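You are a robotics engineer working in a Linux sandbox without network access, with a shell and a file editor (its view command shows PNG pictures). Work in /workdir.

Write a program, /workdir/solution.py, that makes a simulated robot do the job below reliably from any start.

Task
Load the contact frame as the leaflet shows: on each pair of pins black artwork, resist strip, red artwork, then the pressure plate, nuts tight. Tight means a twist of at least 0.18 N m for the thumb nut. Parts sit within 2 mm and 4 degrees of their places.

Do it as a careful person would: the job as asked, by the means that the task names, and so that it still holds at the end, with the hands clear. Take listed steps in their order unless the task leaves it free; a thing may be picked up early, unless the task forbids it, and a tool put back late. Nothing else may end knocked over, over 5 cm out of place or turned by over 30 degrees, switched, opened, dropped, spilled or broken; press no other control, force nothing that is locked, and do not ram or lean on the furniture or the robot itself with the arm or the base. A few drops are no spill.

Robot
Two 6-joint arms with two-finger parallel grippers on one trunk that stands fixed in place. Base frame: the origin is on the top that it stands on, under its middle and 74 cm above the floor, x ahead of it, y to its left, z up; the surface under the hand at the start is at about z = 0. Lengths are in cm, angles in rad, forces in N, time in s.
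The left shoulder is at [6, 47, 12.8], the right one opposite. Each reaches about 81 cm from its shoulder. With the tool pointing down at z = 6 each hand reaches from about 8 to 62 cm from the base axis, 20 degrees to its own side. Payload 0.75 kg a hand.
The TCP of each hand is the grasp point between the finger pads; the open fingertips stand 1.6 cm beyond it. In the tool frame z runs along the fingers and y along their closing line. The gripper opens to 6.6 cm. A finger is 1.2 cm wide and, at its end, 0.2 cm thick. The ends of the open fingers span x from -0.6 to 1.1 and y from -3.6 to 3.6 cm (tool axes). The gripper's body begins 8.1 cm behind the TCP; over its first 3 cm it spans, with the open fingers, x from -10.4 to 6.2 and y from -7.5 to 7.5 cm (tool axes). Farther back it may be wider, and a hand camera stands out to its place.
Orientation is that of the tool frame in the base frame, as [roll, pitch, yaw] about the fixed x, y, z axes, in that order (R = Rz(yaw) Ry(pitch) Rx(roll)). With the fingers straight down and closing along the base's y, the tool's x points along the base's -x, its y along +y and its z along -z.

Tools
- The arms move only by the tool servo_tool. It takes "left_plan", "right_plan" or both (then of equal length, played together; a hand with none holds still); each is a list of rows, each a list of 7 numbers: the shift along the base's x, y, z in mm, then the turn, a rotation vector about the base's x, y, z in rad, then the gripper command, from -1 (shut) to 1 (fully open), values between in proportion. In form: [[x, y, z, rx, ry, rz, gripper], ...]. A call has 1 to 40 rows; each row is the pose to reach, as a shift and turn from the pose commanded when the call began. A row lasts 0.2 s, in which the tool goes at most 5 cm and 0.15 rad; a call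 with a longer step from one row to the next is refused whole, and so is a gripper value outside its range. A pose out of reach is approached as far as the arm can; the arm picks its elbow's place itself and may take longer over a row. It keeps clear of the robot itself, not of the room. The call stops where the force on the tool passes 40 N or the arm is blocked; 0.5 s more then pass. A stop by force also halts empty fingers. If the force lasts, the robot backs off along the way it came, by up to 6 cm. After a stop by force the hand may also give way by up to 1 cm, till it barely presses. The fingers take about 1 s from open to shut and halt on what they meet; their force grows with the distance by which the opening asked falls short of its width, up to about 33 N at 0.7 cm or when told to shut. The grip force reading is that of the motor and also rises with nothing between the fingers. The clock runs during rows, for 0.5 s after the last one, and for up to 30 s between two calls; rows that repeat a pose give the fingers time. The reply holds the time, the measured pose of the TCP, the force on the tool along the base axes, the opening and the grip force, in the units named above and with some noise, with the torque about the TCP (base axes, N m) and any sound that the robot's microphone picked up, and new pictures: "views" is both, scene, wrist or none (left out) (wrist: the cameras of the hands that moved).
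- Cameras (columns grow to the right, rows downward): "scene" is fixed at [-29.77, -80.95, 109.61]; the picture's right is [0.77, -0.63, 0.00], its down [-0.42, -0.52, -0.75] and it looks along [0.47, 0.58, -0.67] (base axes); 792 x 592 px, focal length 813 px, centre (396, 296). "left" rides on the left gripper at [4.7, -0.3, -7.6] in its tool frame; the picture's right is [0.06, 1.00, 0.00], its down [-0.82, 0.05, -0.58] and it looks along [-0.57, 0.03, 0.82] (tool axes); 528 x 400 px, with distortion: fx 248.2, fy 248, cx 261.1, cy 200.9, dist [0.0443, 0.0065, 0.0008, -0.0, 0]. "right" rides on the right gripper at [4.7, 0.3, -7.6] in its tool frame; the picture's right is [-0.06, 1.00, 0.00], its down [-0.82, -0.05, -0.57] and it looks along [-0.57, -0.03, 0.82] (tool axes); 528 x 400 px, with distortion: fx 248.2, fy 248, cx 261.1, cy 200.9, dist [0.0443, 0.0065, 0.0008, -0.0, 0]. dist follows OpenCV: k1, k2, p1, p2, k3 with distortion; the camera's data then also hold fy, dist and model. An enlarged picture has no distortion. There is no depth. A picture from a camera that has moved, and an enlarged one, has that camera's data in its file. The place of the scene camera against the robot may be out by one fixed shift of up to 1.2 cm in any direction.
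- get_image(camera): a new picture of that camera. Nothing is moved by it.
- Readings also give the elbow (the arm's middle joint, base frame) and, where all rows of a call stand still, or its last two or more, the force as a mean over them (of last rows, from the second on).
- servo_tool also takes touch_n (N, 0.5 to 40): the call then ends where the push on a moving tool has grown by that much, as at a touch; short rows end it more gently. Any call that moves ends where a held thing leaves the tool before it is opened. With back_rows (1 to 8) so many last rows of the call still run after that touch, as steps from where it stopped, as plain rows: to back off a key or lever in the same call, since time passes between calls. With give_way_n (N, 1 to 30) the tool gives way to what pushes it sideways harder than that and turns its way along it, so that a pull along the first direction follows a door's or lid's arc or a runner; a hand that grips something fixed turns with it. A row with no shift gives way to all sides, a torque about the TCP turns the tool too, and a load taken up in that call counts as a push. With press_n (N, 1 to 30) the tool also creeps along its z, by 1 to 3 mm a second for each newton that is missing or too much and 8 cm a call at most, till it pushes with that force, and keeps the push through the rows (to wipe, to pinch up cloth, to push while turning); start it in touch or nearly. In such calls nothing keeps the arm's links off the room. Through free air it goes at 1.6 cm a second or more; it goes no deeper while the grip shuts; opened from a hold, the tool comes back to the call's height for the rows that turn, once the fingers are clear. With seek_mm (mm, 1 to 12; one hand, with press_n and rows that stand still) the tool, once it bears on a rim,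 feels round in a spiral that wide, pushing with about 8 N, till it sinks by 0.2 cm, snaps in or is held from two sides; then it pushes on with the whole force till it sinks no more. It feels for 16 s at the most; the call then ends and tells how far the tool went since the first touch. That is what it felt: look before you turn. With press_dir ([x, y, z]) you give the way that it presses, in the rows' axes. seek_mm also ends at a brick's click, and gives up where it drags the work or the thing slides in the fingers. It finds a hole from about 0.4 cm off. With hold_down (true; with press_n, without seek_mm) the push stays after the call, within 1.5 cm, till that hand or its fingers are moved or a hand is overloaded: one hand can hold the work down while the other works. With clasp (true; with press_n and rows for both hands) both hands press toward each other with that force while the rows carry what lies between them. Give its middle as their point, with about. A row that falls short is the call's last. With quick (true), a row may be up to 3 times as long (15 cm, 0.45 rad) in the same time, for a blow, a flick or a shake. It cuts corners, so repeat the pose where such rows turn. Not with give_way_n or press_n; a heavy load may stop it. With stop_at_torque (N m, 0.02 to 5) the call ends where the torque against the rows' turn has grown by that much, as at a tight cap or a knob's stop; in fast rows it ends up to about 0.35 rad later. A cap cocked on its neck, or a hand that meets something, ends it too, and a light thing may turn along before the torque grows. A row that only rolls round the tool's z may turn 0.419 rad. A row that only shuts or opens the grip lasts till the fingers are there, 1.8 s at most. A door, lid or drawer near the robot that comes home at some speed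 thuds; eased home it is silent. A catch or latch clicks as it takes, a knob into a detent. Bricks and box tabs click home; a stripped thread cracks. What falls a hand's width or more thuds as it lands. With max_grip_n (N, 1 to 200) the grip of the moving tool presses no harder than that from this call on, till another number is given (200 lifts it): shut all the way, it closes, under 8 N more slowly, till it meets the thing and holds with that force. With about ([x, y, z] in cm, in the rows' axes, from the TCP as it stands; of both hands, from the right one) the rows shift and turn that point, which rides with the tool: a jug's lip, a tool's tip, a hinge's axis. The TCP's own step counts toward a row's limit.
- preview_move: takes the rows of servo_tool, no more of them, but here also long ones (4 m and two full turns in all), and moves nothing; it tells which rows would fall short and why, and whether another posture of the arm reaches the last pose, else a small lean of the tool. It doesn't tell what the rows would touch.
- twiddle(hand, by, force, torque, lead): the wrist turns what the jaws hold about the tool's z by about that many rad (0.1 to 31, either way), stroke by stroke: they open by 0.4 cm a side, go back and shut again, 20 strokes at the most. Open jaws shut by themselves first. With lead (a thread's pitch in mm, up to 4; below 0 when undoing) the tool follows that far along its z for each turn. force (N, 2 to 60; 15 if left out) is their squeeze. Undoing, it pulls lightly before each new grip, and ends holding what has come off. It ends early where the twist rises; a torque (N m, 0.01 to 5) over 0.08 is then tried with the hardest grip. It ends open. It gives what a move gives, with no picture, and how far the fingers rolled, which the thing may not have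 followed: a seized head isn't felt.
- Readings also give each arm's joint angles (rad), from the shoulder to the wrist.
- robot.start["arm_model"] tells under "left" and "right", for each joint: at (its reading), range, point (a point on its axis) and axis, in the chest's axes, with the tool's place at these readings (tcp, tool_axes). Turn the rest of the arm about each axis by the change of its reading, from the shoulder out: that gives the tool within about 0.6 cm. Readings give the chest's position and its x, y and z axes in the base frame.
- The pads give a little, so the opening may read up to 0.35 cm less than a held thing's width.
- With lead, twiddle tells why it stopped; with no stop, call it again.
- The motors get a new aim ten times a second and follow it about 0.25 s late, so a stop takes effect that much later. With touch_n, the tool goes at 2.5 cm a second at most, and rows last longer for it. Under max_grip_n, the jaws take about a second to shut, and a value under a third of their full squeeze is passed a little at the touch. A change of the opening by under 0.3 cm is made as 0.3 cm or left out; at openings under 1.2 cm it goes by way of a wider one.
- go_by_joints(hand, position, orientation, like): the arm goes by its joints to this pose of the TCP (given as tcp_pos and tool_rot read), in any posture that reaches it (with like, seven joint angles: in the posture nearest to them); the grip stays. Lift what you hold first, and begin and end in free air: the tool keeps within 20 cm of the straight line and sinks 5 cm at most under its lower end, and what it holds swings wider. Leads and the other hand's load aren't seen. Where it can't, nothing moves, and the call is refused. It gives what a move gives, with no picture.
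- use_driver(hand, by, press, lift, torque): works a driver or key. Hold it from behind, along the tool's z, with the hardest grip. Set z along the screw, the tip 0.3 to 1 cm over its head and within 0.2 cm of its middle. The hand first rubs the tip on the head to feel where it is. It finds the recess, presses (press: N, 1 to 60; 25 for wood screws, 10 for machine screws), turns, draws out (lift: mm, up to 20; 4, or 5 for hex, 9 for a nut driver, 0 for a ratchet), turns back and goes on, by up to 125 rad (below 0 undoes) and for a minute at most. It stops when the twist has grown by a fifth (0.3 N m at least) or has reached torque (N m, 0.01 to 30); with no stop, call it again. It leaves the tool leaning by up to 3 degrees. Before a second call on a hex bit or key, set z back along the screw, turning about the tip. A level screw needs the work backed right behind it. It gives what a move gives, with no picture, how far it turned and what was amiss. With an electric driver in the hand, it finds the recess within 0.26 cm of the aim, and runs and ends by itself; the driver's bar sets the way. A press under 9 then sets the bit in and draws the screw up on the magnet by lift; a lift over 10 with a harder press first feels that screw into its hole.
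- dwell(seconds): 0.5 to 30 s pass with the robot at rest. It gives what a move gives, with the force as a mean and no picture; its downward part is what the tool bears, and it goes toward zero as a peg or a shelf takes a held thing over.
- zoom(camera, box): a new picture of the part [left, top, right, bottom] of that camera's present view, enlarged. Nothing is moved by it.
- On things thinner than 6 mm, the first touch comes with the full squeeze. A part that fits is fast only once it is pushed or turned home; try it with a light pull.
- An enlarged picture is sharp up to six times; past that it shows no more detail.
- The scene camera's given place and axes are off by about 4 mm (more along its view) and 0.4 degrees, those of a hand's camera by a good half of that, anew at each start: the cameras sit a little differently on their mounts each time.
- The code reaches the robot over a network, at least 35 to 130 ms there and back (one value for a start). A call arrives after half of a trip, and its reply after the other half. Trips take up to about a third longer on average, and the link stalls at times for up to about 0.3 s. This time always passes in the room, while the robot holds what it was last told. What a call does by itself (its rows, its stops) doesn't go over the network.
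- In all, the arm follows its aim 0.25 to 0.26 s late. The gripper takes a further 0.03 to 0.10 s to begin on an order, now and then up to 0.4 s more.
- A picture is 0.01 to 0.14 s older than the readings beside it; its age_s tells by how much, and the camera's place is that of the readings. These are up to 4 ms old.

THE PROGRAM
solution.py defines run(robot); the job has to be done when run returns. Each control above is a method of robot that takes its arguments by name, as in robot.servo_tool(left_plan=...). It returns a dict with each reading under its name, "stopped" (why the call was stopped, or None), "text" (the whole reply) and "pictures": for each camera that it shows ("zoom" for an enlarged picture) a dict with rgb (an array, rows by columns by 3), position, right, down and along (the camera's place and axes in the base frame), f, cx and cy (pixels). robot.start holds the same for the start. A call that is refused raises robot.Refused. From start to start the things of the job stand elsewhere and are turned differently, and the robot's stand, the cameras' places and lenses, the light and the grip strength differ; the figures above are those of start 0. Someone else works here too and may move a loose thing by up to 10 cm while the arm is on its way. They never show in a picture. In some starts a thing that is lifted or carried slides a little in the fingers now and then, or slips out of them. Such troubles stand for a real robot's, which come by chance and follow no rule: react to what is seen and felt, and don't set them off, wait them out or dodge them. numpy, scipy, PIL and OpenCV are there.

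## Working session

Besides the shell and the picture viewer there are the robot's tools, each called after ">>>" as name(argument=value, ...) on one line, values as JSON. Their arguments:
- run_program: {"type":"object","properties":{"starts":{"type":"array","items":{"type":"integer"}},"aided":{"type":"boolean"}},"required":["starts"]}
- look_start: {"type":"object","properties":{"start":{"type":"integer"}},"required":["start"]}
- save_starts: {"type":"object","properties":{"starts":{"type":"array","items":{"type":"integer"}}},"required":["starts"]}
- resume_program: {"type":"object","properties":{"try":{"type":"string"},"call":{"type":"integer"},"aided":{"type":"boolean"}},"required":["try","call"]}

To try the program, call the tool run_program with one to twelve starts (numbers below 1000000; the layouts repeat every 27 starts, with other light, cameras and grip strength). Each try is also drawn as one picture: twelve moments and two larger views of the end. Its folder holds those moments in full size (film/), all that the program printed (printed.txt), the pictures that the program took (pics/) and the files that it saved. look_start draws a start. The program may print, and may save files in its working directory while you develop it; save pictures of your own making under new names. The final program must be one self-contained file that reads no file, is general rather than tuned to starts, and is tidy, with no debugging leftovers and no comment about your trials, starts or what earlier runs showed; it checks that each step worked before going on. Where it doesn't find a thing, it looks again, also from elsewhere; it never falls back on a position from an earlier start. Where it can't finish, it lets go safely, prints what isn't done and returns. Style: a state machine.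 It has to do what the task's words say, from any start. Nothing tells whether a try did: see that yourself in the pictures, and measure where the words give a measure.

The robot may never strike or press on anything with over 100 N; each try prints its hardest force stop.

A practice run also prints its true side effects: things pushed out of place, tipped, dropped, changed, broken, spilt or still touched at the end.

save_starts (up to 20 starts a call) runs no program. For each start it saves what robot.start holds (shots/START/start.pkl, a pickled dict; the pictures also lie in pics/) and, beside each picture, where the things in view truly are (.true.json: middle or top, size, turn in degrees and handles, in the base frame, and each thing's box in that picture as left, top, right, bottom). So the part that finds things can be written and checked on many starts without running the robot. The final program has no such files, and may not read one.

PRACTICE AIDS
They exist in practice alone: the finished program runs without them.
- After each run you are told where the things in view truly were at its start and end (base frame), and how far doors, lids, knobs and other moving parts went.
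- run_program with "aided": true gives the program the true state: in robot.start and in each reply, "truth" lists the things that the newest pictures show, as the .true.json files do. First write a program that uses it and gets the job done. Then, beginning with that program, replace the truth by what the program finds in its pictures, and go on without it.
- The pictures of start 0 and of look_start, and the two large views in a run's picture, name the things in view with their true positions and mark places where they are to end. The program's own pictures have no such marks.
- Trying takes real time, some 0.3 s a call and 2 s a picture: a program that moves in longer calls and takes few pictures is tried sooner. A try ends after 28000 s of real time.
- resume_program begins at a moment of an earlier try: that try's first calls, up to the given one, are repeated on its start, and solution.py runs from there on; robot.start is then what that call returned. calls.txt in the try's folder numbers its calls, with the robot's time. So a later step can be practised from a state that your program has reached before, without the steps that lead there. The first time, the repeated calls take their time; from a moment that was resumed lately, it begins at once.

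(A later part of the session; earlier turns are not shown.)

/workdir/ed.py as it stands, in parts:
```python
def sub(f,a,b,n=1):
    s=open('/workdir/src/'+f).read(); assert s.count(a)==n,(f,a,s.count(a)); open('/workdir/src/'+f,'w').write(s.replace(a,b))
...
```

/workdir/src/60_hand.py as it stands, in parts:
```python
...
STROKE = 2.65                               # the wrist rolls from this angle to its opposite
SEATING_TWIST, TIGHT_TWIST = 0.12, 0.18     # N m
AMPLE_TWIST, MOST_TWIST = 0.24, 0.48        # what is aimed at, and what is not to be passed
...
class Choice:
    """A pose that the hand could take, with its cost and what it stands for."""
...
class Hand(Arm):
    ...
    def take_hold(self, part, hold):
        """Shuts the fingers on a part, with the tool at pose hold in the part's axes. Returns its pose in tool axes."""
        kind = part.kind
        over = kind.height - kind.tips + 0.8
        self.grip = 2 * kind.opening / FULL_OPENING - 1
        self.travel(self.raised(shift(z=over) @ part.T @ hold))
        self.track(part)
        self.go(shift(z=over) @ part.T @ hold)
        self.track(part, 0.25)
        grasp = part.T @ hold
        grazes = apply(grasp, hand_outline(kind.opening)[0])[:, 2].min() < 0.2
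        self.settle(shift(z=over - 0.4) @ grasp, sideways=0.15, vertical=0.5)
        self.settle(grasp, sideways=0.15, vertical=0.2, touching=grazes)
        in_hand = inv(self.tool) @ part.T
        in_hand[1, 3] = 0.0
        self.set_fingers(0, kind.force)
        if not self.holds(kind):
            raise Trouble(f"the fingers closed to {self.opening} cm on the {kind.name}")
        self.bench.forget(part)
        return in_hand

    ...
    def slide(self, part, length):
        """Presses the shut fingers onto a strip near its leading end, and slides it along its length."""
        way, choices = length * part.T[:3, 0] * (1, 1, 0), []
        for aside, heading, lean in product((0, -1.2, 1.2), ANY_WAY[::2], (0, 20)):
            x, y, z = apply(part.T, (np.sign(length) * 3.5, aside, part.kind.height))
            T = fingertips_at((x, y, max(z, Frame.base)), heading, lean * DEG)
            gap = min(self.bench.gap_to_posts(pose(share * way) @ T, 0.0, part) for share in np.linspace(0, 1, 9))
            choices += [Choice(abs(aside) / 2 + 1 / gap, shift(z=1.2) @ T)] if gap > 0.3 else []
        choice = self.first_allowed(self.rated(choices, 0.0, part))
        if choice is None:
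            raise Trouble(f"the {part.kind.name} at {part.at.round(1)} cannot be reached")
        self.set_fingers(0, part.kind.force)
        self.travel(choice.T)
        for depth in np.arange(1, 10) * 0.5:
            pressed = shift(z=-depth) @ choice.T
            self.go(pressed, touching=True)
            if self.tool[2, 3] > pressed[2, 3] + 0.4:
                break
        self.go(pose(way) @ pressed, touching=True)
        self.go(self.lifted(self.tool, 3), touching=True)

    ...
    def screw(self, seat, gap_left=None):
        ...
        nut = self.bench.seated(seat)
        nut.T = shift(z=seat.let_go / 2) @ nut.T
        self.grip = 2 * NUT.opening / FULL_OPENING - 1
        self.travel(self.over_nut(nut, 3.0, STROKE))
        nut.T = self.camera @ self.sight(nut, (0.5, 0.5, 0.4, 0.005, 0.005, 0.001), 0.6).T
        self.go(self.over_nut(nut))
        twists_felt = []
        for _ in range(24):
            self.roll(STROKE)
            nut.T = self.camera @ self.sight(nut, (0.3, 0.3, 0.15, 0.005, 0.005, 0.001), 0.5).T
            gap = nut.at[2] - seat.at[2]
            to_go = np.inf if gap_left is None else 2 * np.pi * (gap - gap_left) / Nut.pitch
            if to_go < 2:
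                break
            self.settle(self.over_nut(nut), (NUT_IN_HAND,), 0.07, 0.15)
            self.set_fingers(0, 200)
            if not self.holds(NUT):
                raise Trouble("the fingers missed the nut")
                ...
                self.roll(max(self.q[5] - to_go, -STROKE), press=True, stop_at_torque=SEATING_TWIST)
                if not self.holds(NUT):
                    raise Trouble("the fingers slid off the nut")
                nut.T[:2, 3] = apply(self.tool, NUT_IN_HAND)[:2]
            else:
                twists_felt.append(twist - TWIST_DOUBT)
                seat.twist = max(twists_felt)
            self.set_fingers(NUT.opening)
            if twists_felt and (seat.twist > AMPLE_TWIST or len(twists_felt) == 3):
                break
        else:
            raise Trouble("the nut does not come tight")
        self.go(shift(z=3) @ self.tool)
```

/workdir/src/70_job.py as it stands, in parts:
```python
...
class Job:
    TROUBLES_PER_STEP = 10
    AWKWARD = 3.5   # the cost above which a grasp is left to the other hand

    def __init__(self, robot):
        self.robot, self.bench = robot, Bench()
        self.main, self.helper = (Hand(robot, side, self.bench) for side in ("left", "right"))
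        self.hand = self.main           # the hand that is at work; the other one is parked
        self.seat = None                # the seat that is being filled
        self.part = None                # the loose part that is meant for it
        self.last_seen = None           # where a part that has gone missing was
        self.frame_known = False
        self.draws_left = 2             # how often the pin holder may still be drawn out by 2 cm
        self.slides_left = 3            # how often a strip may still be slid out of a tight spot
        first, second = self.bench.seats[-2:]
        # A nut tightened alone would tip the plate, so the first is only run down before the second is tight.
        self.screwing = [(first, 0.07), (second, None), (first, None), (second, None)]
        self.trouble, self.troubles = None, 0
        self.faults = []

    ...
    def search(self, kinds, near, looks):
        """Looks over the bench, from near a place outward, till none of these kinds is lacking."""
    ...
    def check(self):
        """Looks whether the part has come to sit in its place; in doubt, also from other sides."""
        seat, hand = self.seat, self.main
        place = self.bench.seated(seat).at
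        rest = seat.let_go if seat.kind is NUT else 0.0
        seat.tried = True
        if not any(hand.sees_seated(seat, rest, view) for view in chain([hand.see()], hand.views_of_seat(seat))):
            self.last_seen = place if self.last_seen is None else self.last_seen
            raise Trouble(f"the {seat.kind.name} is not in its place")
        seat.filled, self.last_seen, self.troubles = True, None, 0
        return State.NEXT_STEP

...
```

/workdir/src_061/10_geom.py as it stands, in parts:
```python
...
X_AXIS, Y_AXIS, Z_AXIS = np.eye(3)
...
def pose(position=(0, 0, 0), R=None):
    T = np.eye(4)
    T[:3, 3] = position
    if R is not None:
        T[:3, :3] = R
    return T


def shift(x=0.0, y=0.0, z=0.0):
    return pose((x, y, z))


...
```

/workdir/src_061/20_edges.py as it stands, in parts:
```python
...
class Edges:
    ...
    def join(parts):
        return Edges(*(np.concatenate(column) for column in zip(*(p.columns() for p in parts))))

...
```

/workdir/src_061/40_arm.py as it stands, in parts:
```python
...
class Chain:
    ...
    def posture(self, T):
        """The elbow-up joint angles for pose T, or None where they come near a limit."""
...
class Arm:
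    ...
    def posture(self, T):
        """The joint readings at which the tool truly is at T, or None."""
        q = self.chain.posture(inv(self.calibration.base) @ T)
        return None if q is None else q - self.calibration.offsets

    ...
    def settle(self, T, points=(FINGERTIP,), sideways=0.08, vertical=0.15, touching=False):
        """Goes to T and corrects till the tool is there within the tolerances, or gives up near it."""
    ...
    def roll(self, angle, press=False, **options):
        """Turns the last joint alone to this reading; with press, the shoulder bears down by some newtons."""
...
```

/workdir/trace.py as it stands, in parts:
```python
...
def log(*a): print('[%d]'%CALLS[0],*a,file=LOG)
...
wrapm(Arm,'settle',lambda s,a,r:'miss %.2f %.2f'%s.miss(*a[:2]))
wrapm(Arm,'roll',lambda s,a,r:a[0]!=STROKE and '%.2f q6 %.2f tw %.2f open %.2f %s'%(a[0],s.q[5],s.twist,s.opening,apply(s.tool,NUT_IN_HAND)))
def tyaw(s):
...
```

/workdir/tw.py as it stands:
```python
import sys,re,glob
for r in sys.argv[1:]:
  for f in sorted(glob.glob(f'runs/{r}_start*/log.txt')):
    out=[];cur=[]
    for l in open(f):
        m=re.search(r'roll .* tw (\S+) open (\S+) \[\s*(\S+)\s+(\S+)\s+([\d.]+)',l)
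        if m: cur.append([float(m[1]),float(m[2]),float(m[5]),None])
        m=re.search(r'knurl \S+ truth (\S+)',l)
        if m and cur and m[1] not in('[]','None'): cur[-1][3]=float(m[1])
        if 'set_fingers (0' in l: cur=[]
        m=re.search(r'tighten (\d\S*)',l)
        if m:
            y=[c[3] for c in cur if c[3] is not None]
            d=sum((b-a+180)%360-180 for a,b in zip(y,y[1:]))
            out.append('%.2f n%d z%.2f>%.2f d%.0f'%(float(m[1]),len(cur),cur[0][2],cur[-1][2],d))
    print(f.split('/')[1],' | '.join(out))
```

```bash
cd /workdir && python3 tw.py 056 057 079 2>/dev/null; grep -v preview runs/079_start85/log.txt | tail -150 | cut -c1-170
```

```text
056_start25 0.39 n11 z4.44>4.12 d-26 | 0.26 n4 z4.46>4.31 d0 | 0.29 n4 z4.47>4.27 d-1
056_start29 0.37 n11 z4.47>4.27 d-27 | 0.26 n4 z4.64>4.55 d0 | 0.47 n8 z4.41>4.38 d-11
056_start33 0.43 n9 z4.48>4.45 d-16 | 0.42 n13 z4.67>4.53 d-38 | 0.32 n4 z4.54>4.54 d0
056_start37 0.38 n12 z4.24>4.07 d-36 | 0.31 n5 z4.44>4.22 d-1 | 0.36 n4 z4.29>4.12 d-2
056_start41 0.38 n7 z4.44>4.29 d-8 | 0.35 n4 z4.46>4.32 d-1 | 0.51 n13 z4.44>4.41 d-33
056_start44 0.25 n4 z4.46>4.29 d-2 | 0.36 n5 z4.45>4.31 d-5 | 0.30 n4 z4.39>4.22 d0
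056_start45 0.33 n6 z4.53>4.52 d-5 | 0.21 n16 z4.56>4.27 d-53 | 0.18 n4 z4.69>4.51 d-1 | 0.26 n5 z4.66>4.44 d-1 | 0.30 n4 z4.42>4.39 d-1
056_start52 0.47 n11 z4.52>4.38 d-22 | 0.40 n12 z4.53>4.54 d-28 | 0.33 n4 z4.56>4.56 d0
057_start55 0.48 n6 z4.38>4.22 d-8 | 1.09 n44 z4.56>4.24 d-151 | 0.41 n4 z4.48>4.39 d0
057_start57 0.42 n15 z4.49>4.40 d-41 | 0.36 n4 z4.55>4.53 d-1 | 0.32 n4 z4.52>4.33 d0
057_start58 
057_start59 0.35 n6 z4.54>4.39 d-6 | 0.36 n6 z4.55>4.37 d-11 | 0.42 n4 z4.41>4.36 d-1
057_start62 0.38 n5 z4.45>4.42 d-2 | 0.34 n12 z4.60>4.36 d-31 | 0.42 n5 z4.40>4.39 d-1
057_start63 0.31 n8 z4.57>4.32 d-15 | 0.40 n4 z4.42>4.34 d-1 | 0.53 n30 z4.48>4.37 d-113
057_start65 0.38 n5 z4.43>4.29 d-1 | 0.41 n8 z4.60>4.57 d-10 | 0.38 n4 z4.52>4.47 d0
057_start66 0.16 n4 z4.29>4.13 d0 | 0.39 n7 z4.51>4.35 d-9 | 0.43 n5 z4.48>4.45 d-3 | 0.37 n9 z4.41>4.36 d-16
057_start67 0.28 n4 z4.41>4.27 d0 | 0.37 n9 z4.54>4.35 d-17 | 0.28 n4 z4.45>4.33 d0
057_start69 0.30 n16 z4.43>4.27 d-48 | 0.32 n9 z4.68>4.47 d-18 | 0.42 n5 z4.26>4.18 d-4
057_start70 0.36 n10 z4.60>4.48 d-27 | 0.47 n16 z4.45>4.35 d-54 | 0.39 n4 z4.65>4.59 d0
057_start74 0.36 n10 z4.49>4.33 d-20 | 0.42 n13 z4.54>4.46 d-39 | 0.30 n4 z4.46>4.40 d0
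079_start85 0.35 n8 z4.44>4.37 d-14 | 0.30 n7 z4.75>4.69 d-11 | 0.18 n4 z4.57>4.44 d0 | 0.22 n4 z4.43>4.37 d0 | 0.17 n4 z4.29>4.22 d0
079_start86 0.36 n9 z4.40>4.27 d-18 | 0.23 n19 z4.64>4.50 d-71 | 0.37 n13 z4.47>4.38 d-41 | 0.25 n4 z4.30>4.19 d0 | 0.28 n4 z4.47>4.41 d0 | 0.30 n4 z4.42>4.28 d0
079_start87 0.36 n4 z4.46>4.35 d-1 | 0.35 n5 z4.62>4.45 d-7 | 0.35 n4 z4.52>4.41 d0
079_start88 0.38 n10 z4.40>4.30 d-23 | 0.39 n11 z4.69>4.62 d-30 | 0.35 n4 z4.49>4.45 d0
079_start89 0.41 n7 z4.35>4.21 d-5 | 0.49 n13 z4.63>4.57 d-46 | 0.40 n5 z4.43>4.40 d0
079_start90 0.42 n10 z4.39>4.32 d-28 | 0.41 n15 z4.49>4.44 d-51 | 0.43 n4 z4.48>4.45 d0
079_start91 
079_start92 
[716]    knurl -0.1 truth -43.0
[716]    tighten None
[717]    roll -2.65 q6 -2.64 tw 0.04 open 2.42 [31.37 29.97  4.38]
[718]    set_fingers (4.8, None) -> 4.82 tips[31.63 29.91  4.33]
[722]    fit d144 Nut s0.90 v1.00 d11 [-0.08  0.01 -0.03] [-0.06 -0.09  0.  ]
[722]    sight nut at [31.31 30.02  4.  ]
[724]    settle miss 0.06 0.02
[725]    set_fingers (0, 200) -> 2.44 tips[31.4  29.77  4.5 ]
[728]    knurl 3.9 truth 36.0
[729]    roll 2.56 q6 2.56 tw 0.08 open 2.44 [31.31 29.97  4.44]
[730]    knurl 4.0 truth 30.0
[731]    roll 2.46 q6 2.47 tw 0.08 open 2.44 [31.31 29.97  4.45]
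[732]    knurl 4.5 truth 26.0
[733]    roll 2.37 q6 2.37 tw 0.07 open 2.42 [31.32 29.99  4.44]
[734]    knurl 4.6 truth 20.0
[734]    tighten None
[735] REPLY stopped in row 21 (left hand): the torque grew by the amount asked; the commanded pose is now the measured one []
[735]    roll -2.65 q6 -0.10 tw -0.15 open 2.42 [31.32 29.97  4.4 ]
[736]    set_fingers (4.8, None) -> 4.82 tips[31.19 30.16  4.44]
[740]    fit d145 Nut s0.98 v1.00 d11 [-0.    0.04  0.1 ] [-0.2  -0.13 -0.  ]
[740]    sight nut at [31.34 29.99  3.97]
[743]    settle miss 0.04 0.01
[744]    set_fingers (0, 200) -> 2.46 tips[31.39 29.8   4.48]
[747]    knurl -1.0 truth -120.0
[748]    roll 2.55 q6 2.57 tw 0.12 open 2.44 [31.31 30.02  4.44]
[749]    knurl 4.1 truth -121.0
[750]    roll 2.47 q6 2.49 tw 0.26 open 2.44 [31.33 29.99  4.41]
[751]    knurl 7.2 truth -122.0
[752]    roll 2.39 q6 2.42 tw 0.30 open 2.44 [31.32 29.98  4.4 ]
[753]    knurl -7.4 truth -126.0
[754]    roll 2.32 q6 2.35 tw 0.34 open 2.44 [31.33 29.96  4.41]
[755]    knurl -6.1 truth -129.0
[756]    roll 2.24 q6 2.28 tw 0.34 open 2.44 [31.33 29.94  4.39]
[757]    knurl -5.3 truth -132.0
[758]    roll 2.18 q6 2.22 tw 0.35 open 2.44 [31.34 29.9   4.4 ]
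[759]    knurl -3.6 truth -134.0
[760]    roll 2.11 q6 2.14 tw 0.28 open 2.46 [31.31 29.84  4.39]
[761]    knurl 0.2 truth -134.0
[762]    roll 2.04 q6 2.07 tw 0.23 open 2.48 [31.28 29.75  4.37]
[763]    knurl 4.2 truth -135.0
[763]    tighten 0.3545885000472348
[764]    set_fingers (4.8, None) -> 4.78 tips[31.25 29.61  4.23]
[765] SCREW t=1035 left  
[766]    first_allowed left n22 k0 cost0.0 tips[31.6 19.6 15.1] head-60 lean15
[770]    fit d146 Frame s0.79 v0.82 d25 [ 0.02 -0.03  0.01] [-0.03  0.01 -0.08]
[774]    fit d147 Nut s0.84 v1.00 d13 [ 0.03 -0.08 -0.12] [-0.08  0.   -0.  ]
[774]    sight nut at [31.34  9.9   4.19]
[779]    fit d148 Nut s0.89 v1.00 d11 [-0.03  0.03 -0.11] [ 0.07 -0.03  0.  ]
[779]    sight nut at [31.32  9.92  4.11]
[782]    settle miss 0.02 0.02
[783]    set_fingers (0, 200) -> 2.44 tips[31.33  9.65  4.67]
[786]    knurl 5.1 truth 163.0
[787]    roll 2.55 q6 2.56 tw 0.04 open 2.44 [31.3   9.86  4.64]
[788]    knurl 5.5 truth 157.0
[789]    roll 2.46 q6 2.46 tw 0.02 open 2.44 [31.3   9.86  4.61]
[790]    knurl 5.8 truth 152.0
[791]    roll 2.36 q6 2.37 tw 0.01 open 2.44 [31.29  9.85  4.61]
[792]    knurl 6.1 truth 147.0
[792]    tighten None
[793] REPLY stopped in row 36 (left hand): the torque grew by the amount asked; the commanded pose is now the measured one []
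[793]    roll -2.65 q6 -1.95 tw -0.18 open 2.44 [31.39  9.96  4.46]
[794]    set_fingers (4.8, None) -> 4.82 tips[31.59  9.97  4.48]
[798]    fit d149 Nut s0.97 v1.00 d12 [-0.03 -0.05  0.05] [-0.09 -0.03 -0.  ]
[798]    sight nut at [31.35  9.93  4.07]
[802]    settle miss 0.01 0.05
[802]       go [ 0.07 -0.3   0.83] dq[ -8.9  -1.5 -27.3  25.3  29.3  -9.5] lead[ 12.5  -5.7  34.2 -25.5 -39.5   8.2] q[0.99 0.41 1.53 0.04 1.15 2.65]
[802]       go [-0.15 -0.06  0.11] dq[-0.8 -0.7 -2.7  9.6  6.  -3.9] lead[ 12.6  -6.2  32.  -29.1 -41.3  13.7] q[1.   0.41 1.56 0.03 1.13 2.65]
[802]       go [-0.18 -0.02 -0.  ] dq[ 0.1 -0.9  1.7  7.9  1.5 -3.4] lead[ 12.2  -5.5  28.9 -32.7 -39.8  16.5] q[1.   0.41 1.56 0.02 1.13 2.66]
[802]       go [ 0.   -0.01  0.05] dq[-0.2 -0.4 -1.   0.4  1.4  4.6] lead[ 11.   -5.5  16.  -29.4 -40.3  10.5] q[1.   0.41 1.56 0.02 1.13 2.66]
[803]    set_fingers (0, 200) -> 2.44 tips[31.34  9.55  4.76]
[803]    RISE [-0.02 -0.13  0.13] sides [ 0.61  1.01 -0.9  -1.3  -1.22  0.21] fric [ 2.8 17.4  7.3  2.   4.7  3. ]
[806]    knurl 1.5 truth -97.0
[807]    roll 2.56 q6 2.58 tw 0.27 open 2.44 [31.31  9.78  4.75]
[808]    knurl 1.7 truth -102.0
[809]    roll 2.48 q6 2.50 tw 0.23 open 2.44 [31.29  9.77  4.74]
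[810]    knurl 2.0 truth -106.0
[811]    roll 2.40 q6 2.42 tw 0.30 open 2.44 [31.28  9.76  4.73]
[812]    knurl 3.0 truth -110.0
[813]    roll 2.32 q6 2.34 tw 0.22 open 2.46 [31.25  9.72  4.72]
[814]    knurl 4.9 truth -112.0
[815]    roll 2.23 q6 2.26 tw 0.21 open 2.46 [31.19  9.64  4.7 ]
[816]    knurl -5.4 truth -113.0
[817]    roll 2.15 q6 2.17 tw 0.14 open 2.40 [31.1   9.57  4.71]
[818]    knurl -0.5 truth -113.0
[819]    roll 2.06 q6 2.09 tw 0.20 open 2.38 [31.    9.5   4.69]
[820]    knurl 4.4 truth -113.0
[820]    tighten 0.30466514605380446
[821]    set_fingers (4.8, None) -> 4.78 tips[30.95  9.42  4.62]
[822] SCREW t=1103 left  
[823]    first_allowed left n22 k0 cost0.0 tips[31.6 19.6 15. ] head-60 lean15
[826]    fit d150 Frame s0.74 v0.84 d25 [0.   0.01 0.  ] [-0.02  0.01  0.  ]
[830]    fit d151 Nut s0.98 v1.00 d13 [ 0.05 -0.05 -0.2 ] [-0.09 -0.03 -0.  ]
[830]    sight nut at [31.36 29.93  4.1 ]
[835]    fit d152 Nut s0.97 v1.00 d11 [-0.02  0.02 -0.08] [ 0.01 -0.04 -0.  ]
[835]    sight nut at [31.36 29.92  4.03]
[836]    settle miss 0.03 0.10
[837]    set_fingers (0, 200) -> 2.46 tips[31.43 29.75  4.63]
[840]    knurl -7.3 truth -135.0
[841]    roll 2.55 q6 2.57 tw 0.18 open 2.48 [31.33 29.94  4.57]
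[842]    knurl -2.2 truth -135.0
[843]    roll 2.46 q6 2.48 tw 0.12 open 2.48 [31.33 29.94  4.5 ]
[844]    knurl 2.5 truth -135.0
[845]    roll 2.37 q6 2.38 tw 0.07 open 2.46 [31.33 29.95  4.52]
[846]    knurl -7.2 truth -135.0
[847]    roll 2.28 q6 2.29 tw 0.05 open 2.44 [31.32 29.94  4.44]
[848]    knurl -1.6 truth -135.0
[848]    tighten 0.17635121309600685
[849]    set_fingers (4.8, None) -> 4.82 tips[31.28 29.72  4.34]
[853]    fit d153 Nut s0.93 v1.00 d11 [ 0.01 -0.    0.07] [-0.03 -0.02 -0.  ]
[853]    sight nut at [31.33 29.97  4.02]
[854]    settle miss 0.03 0.04
[855]    set_fingers (0, 200) -> 2.46 tips[31.39 29.75  4.5 ]
[858]    knurl -1.4 truth -135.0
[859]    roll 2.56 q6 2.58 tw 0.22 open 2.48 [31.3  29.97  4.43]
[860]    knurl 3.4 truth -135.0
[861]    roll 2.48 q6 2.50 tw 0.20 open 2.48 [31.31 29.99  4.39]
[862]    knurl -7.1 truth -135.0
[863]    roll 2.40 q6 2.42 tw 0.13 open 2.48 [31.31 29.98  4.35]
[864]    knurl -1.8 truth -135.0
[865]    roll 2.31 q6 2.33 tw 0.14 open 2.44 [31.32 29.99  4.37]
[866]    knurl 3.3 truth -135.0
[866]    tighten 0.22138460182680403
[867]    set_fingers (4.8, None) -> 4.84 tips[31.32 29.75  4.37]
[871]    fit d154 Nut s0.84 v1.00 d11 [ 0.02 -0.04  0.04] [ 0.01 -0.05  0.  ]
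[871]    sight nut at [31.31 30.01  3.94]
[872]    settle miss 0.01 0.06
[873]    set_fingers (0, 200) -> 2.48 tips[31.36 29.89  4.36]
[876]    knurl 3.3 truth -135.0
[877]    roll 2.53 q6 2.54 tw 0.17 open 2.48 [31.25 30.09  4.29]
[878]    knurl -6.7 truth -135.0
[879]    roll 2.44 q6 2.45 tw 0.12 open 2.48 [31.25 30.1   4.24]
[880]    knurl -1.5 truth -135.0
[881]    roll 2.34 q6 2.35 tw 0.11 open 2.46 [31.29 30.11  4.27]
[882]    knurl 3.9 truth -135.0
[883]    roll 2.25 q6 2.27 tw 0.12 open 2.44 [31.3  30.1   4.22]
[884]    knurl -6.2 truth -135.0
[884]    tighten 0.1684610781973882
[885]    set_fingers (4.8, None) -> 4.84 tips[31.27 29.9   4.15]
[886] INSPECT t=1157 left  
[887]    first_allowed left n22 k0 cost0.0 tips[31.6 19.6 15. ] head-60 lean15
[891]    fit d155 Frame s0.75 v0.83 d25 [-0.05 -0.01  0.  ] [-0.01  0.01 -0.04]
[892]    first_allowed left n22 k0 cost0.0 tips[31.6 19.6 16.2] head-60 lean15
[895]    fit d156 Plate s0.94 v0.83 d23 [ 0.12 -0.07  0.02] [0.16 0.16 0.18]
[896]    first_allowed left n22 k0 cost1.3 tips[30.6 11.5 11.9] head-60 lean-5
[900]    fit d157 Nut s0.98 v1.00 d18 [0.04 0.06 0.13] [-0.01  0.28  0.  ]
[900]    sight nut at [31.29 10.03  4.13]
[901]    first_allowed left n22 k0 cost1.4 tips[29.9 30.9 11.9] head-30 lean-5
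[905]    fit d158 Nut s0.96 v1.00 d18 [-0.01  0.04  0.14] [0.02 0.12 0.  ]
[905]    sight nut at [31.25 30.02  4.14]
[905] LEAVE t=1175 left  
```

```bash
cd /workdir && cat > /tmp/seq.py <<'E'
import sys,re,glob
for r in sys.argv[1:]:
  for f in sorted(glob.glob(f'runs/{r}_start*/log.txt')):
    cur=[];w=None
    for l in open(f):
        m=re.search(r'roll .* tw (\S+) open (\S+) \[\s*(\S+)\s+(\S+)\s+([\d.]+)',l)
        if m: cur.append([float(m[1]),float(m[2]),float(m[5]),None])
        m=re.search(r'knurl \S+ truth (\S+)',l)
        if m and cur and m[1] not in('[]','None'): cur[-1][3]=float(m[1])
        m=re.search(r'set_fingers \(0, 200\) -> (\S+)',l)
        if m: cur=[];w=m[1]
        m=re.search(r'tighten (\d\S*)',l)
        if m and len(cur)<=5:
            print(f.split('/')[1][-7:],w,' '.join('%.2f/%.0f'%(c[0],c[1]*100-200) for c in cur))
E
python3 /tmp/seq.py 056 057 079
```

```text
start25 2.48 0.21/48 0.13/46 0.01/44 0.26/42
start25 2.45 0.29/48 0.18/48 0.10/48 0.01/44
start29 2.48 0.26/48 0.17/47 0.15/41 0.26/41
start33 2.45 0.32/45 0.28/45 0.07/39 0.25/38
start37 2.45 0.31/47 0.31/50 0.22/50 0.18/50 0.10/47
start37 2.5 0.14/47 0.10/45 0.21/45 0.36/45
start41 2.46 0.35/48 0.27/48 0.18/48 0.10/44
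start44 2.5 0.15/47 0.11/47 0.11/42 0.25/42
start44 2.42 0.20/42 0.35/42 0.36/44 0.32/47 0.04/44
start44 2.47 0.08/50 0.13/47 0.13/42 0.30/42
start45 2.48 0.16/51 0.09/48 0.09/44 0.18/44
start45 2.48 0.26/48 0.19/51 0.13/48 0.06/44 0.19/44
start45 2.48 0.15/44 0.24/44 0.30/44 0.21/48
start52 2.42 0.33/46 0.30/46 0.09/42 0.16/38
start55 2.48 0.14/46 0.15/44 0.41/42 0.39/44
start57 2.43 0.36/46 0.26/50 0.13/46 0.16/40
start57 2.5 0.16/50 0.03/46 0.17/43 0.32/43
start59 2.46 0.10/44 0.26/44 0.42/44 0.22/46
start62 2.45 0.28/43 0.38/45 0.31/47 0.21/48 0.06/45
start62 2.45 0.38/43 0.42/45 0.39/47 0.40/48 0.11/45
start63 2.48 -0.04/44 0.22/42 0.40/44 0.34/46
start65 2.47 0.38/47 0.35/48 0.30/48 0.21/47 0.17/43
start65 2.43 0.38/45 0.29/47 0.11/43 0.10/39
start66 2.46 0.14/50 0.10/50 0.09/46 0.16/43
start66 2.4 0.43/43 0.42/43 0.35/46 0.31/46 0.04/43
start67 2.46 0.28/48 0.17/48 0.14/43 0.21/43
start67 2.46 0.28/48 0.20/48 0.08/43 0.23/42
start69 2.48 0.17/48 0.14/44 0.29/43 0.34/44 0.42/44
start70 2.48 0.15/44 0.25/41 0.39/44 0.38/44
start74 2.47 0.30/51 0.26/51 0.18/47 0.15/43
start85 2.46 0.18/48 0.12/48 0.07/46 0.05/44
start85 2.46 0.22/48 0.20/48 0.13/48 0.14/44
start85 2.48 0.17/48 0.12/48 0.11/46 0.12/44
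start86 2.48 0.25/48 0.17/48 0.13/45 0.07/41
start86 2.48 0.28/48 0.19/48 0.18/45 0.17/41
start86 2.48 0.30/48 0.21/48 0.14/45 0.12/41
start87 2.5 0.25/50 0.15/46 0.28/43 0.36/43
start87 2.5 0.20/50 0.07/46 0.16/43 0.29/43 0.35/43
start87 2.5 0.15/50 0.14/43 0.23/43 0.35/43
start88 2.46 0.09/44 0.29/41 0.35/44 0.29/44
start89 2.41 0.40/41 0.38/45 0.37/47 0.26/47 0.07/41
start90 2.48 0.13/45 0.20/42 0.39/42 0.43/42
```

```bash
cd /workdir && cp -r src src_079 && cat > /tmp/e.py <<'E'
from ed import *
sub('60_hand.py',"""            self.roll(STROKE)
            nut.T""","""            self.roll(STROKE - 0.175 * len(twists_felt))    # how hard the pads bite depends on where they meet
            nut.T""")
sub('60_hand.py',"""            if twists_felt and (seat.twist > AMPLE_TWIST or len(twists_felt) == 3):
                break""","""            if twists_felt and (seat.twist > AMPLE_TWIST or len(twists_felt) >= (3 if seat.twist > TIGHT_TWIST else 6)):
                break""")
sub('60_hand.py',"""        self.settle(shift(z=over - 0.4) @ grasp, sideways=0.15, vertical=0.5)
        self.settle(grasp, sideways=0.15, vertical=0.2, touching=grazes)
""","""        try:
            self.settle(shift(z=over - 0.4) @ grasp, sideways=0.15, vertical=0.5)
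            self.settle(grasp, sideways=0.15, vertical=0.2, touching=grazes)
        except Stopped:
            self.shunned.append(grasp)
            raise
""")
sub('60_hand.py',"""            choices += [Choice(abs(aside) / 2 + 1 / gap, shift(z=1.2) @ T)] if gap > 0.3 else []
""","""            if gap > 0.3 and self.posture(pose(way - Z_AXIS) @ T) is not None:
                choices.append(Choice(abs(aside) / 2 + 1 / gap, shift(z=1.2) @ T))
""")
sub('70_job.py',"""        seat.filled, self.last_seen, self.troubles = True, None, 0
""","""        seat.filled, self.last_seen, self.troubles, self.slides_left = True, None, 0, self.SLIDES_PER_STEP
""")
sub('70_job.py',"""        self.slides_left = 3            # how often a strip may still be slid out of a tight spot
""","""        self.slides_left = self.SLIDES_PER_STEP
""")
sub('70_job.py',"""    AWKWARD = 3.5   # the cost above which a grasp is left to the other hand
""","""    SLIDES_PER_STEP = 3     # how often a strip may be slid out of a tight spot
    AWKWARD = 3.5           # the cost above which a grasp is left to the other hand
""")
E
PYTHONPATH=. python3 /tmp/e.py && sed -i "s/lambda s,a,r:a\[0\]!=STROKE and/lambda s,a,r:s.grip==-1 and/" trace.py && awk 'length>120{print FILENAME": "FNR}' src/*.py; ./mk.sh devlib.py trace.py
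```

```text
2134 solution.py
```

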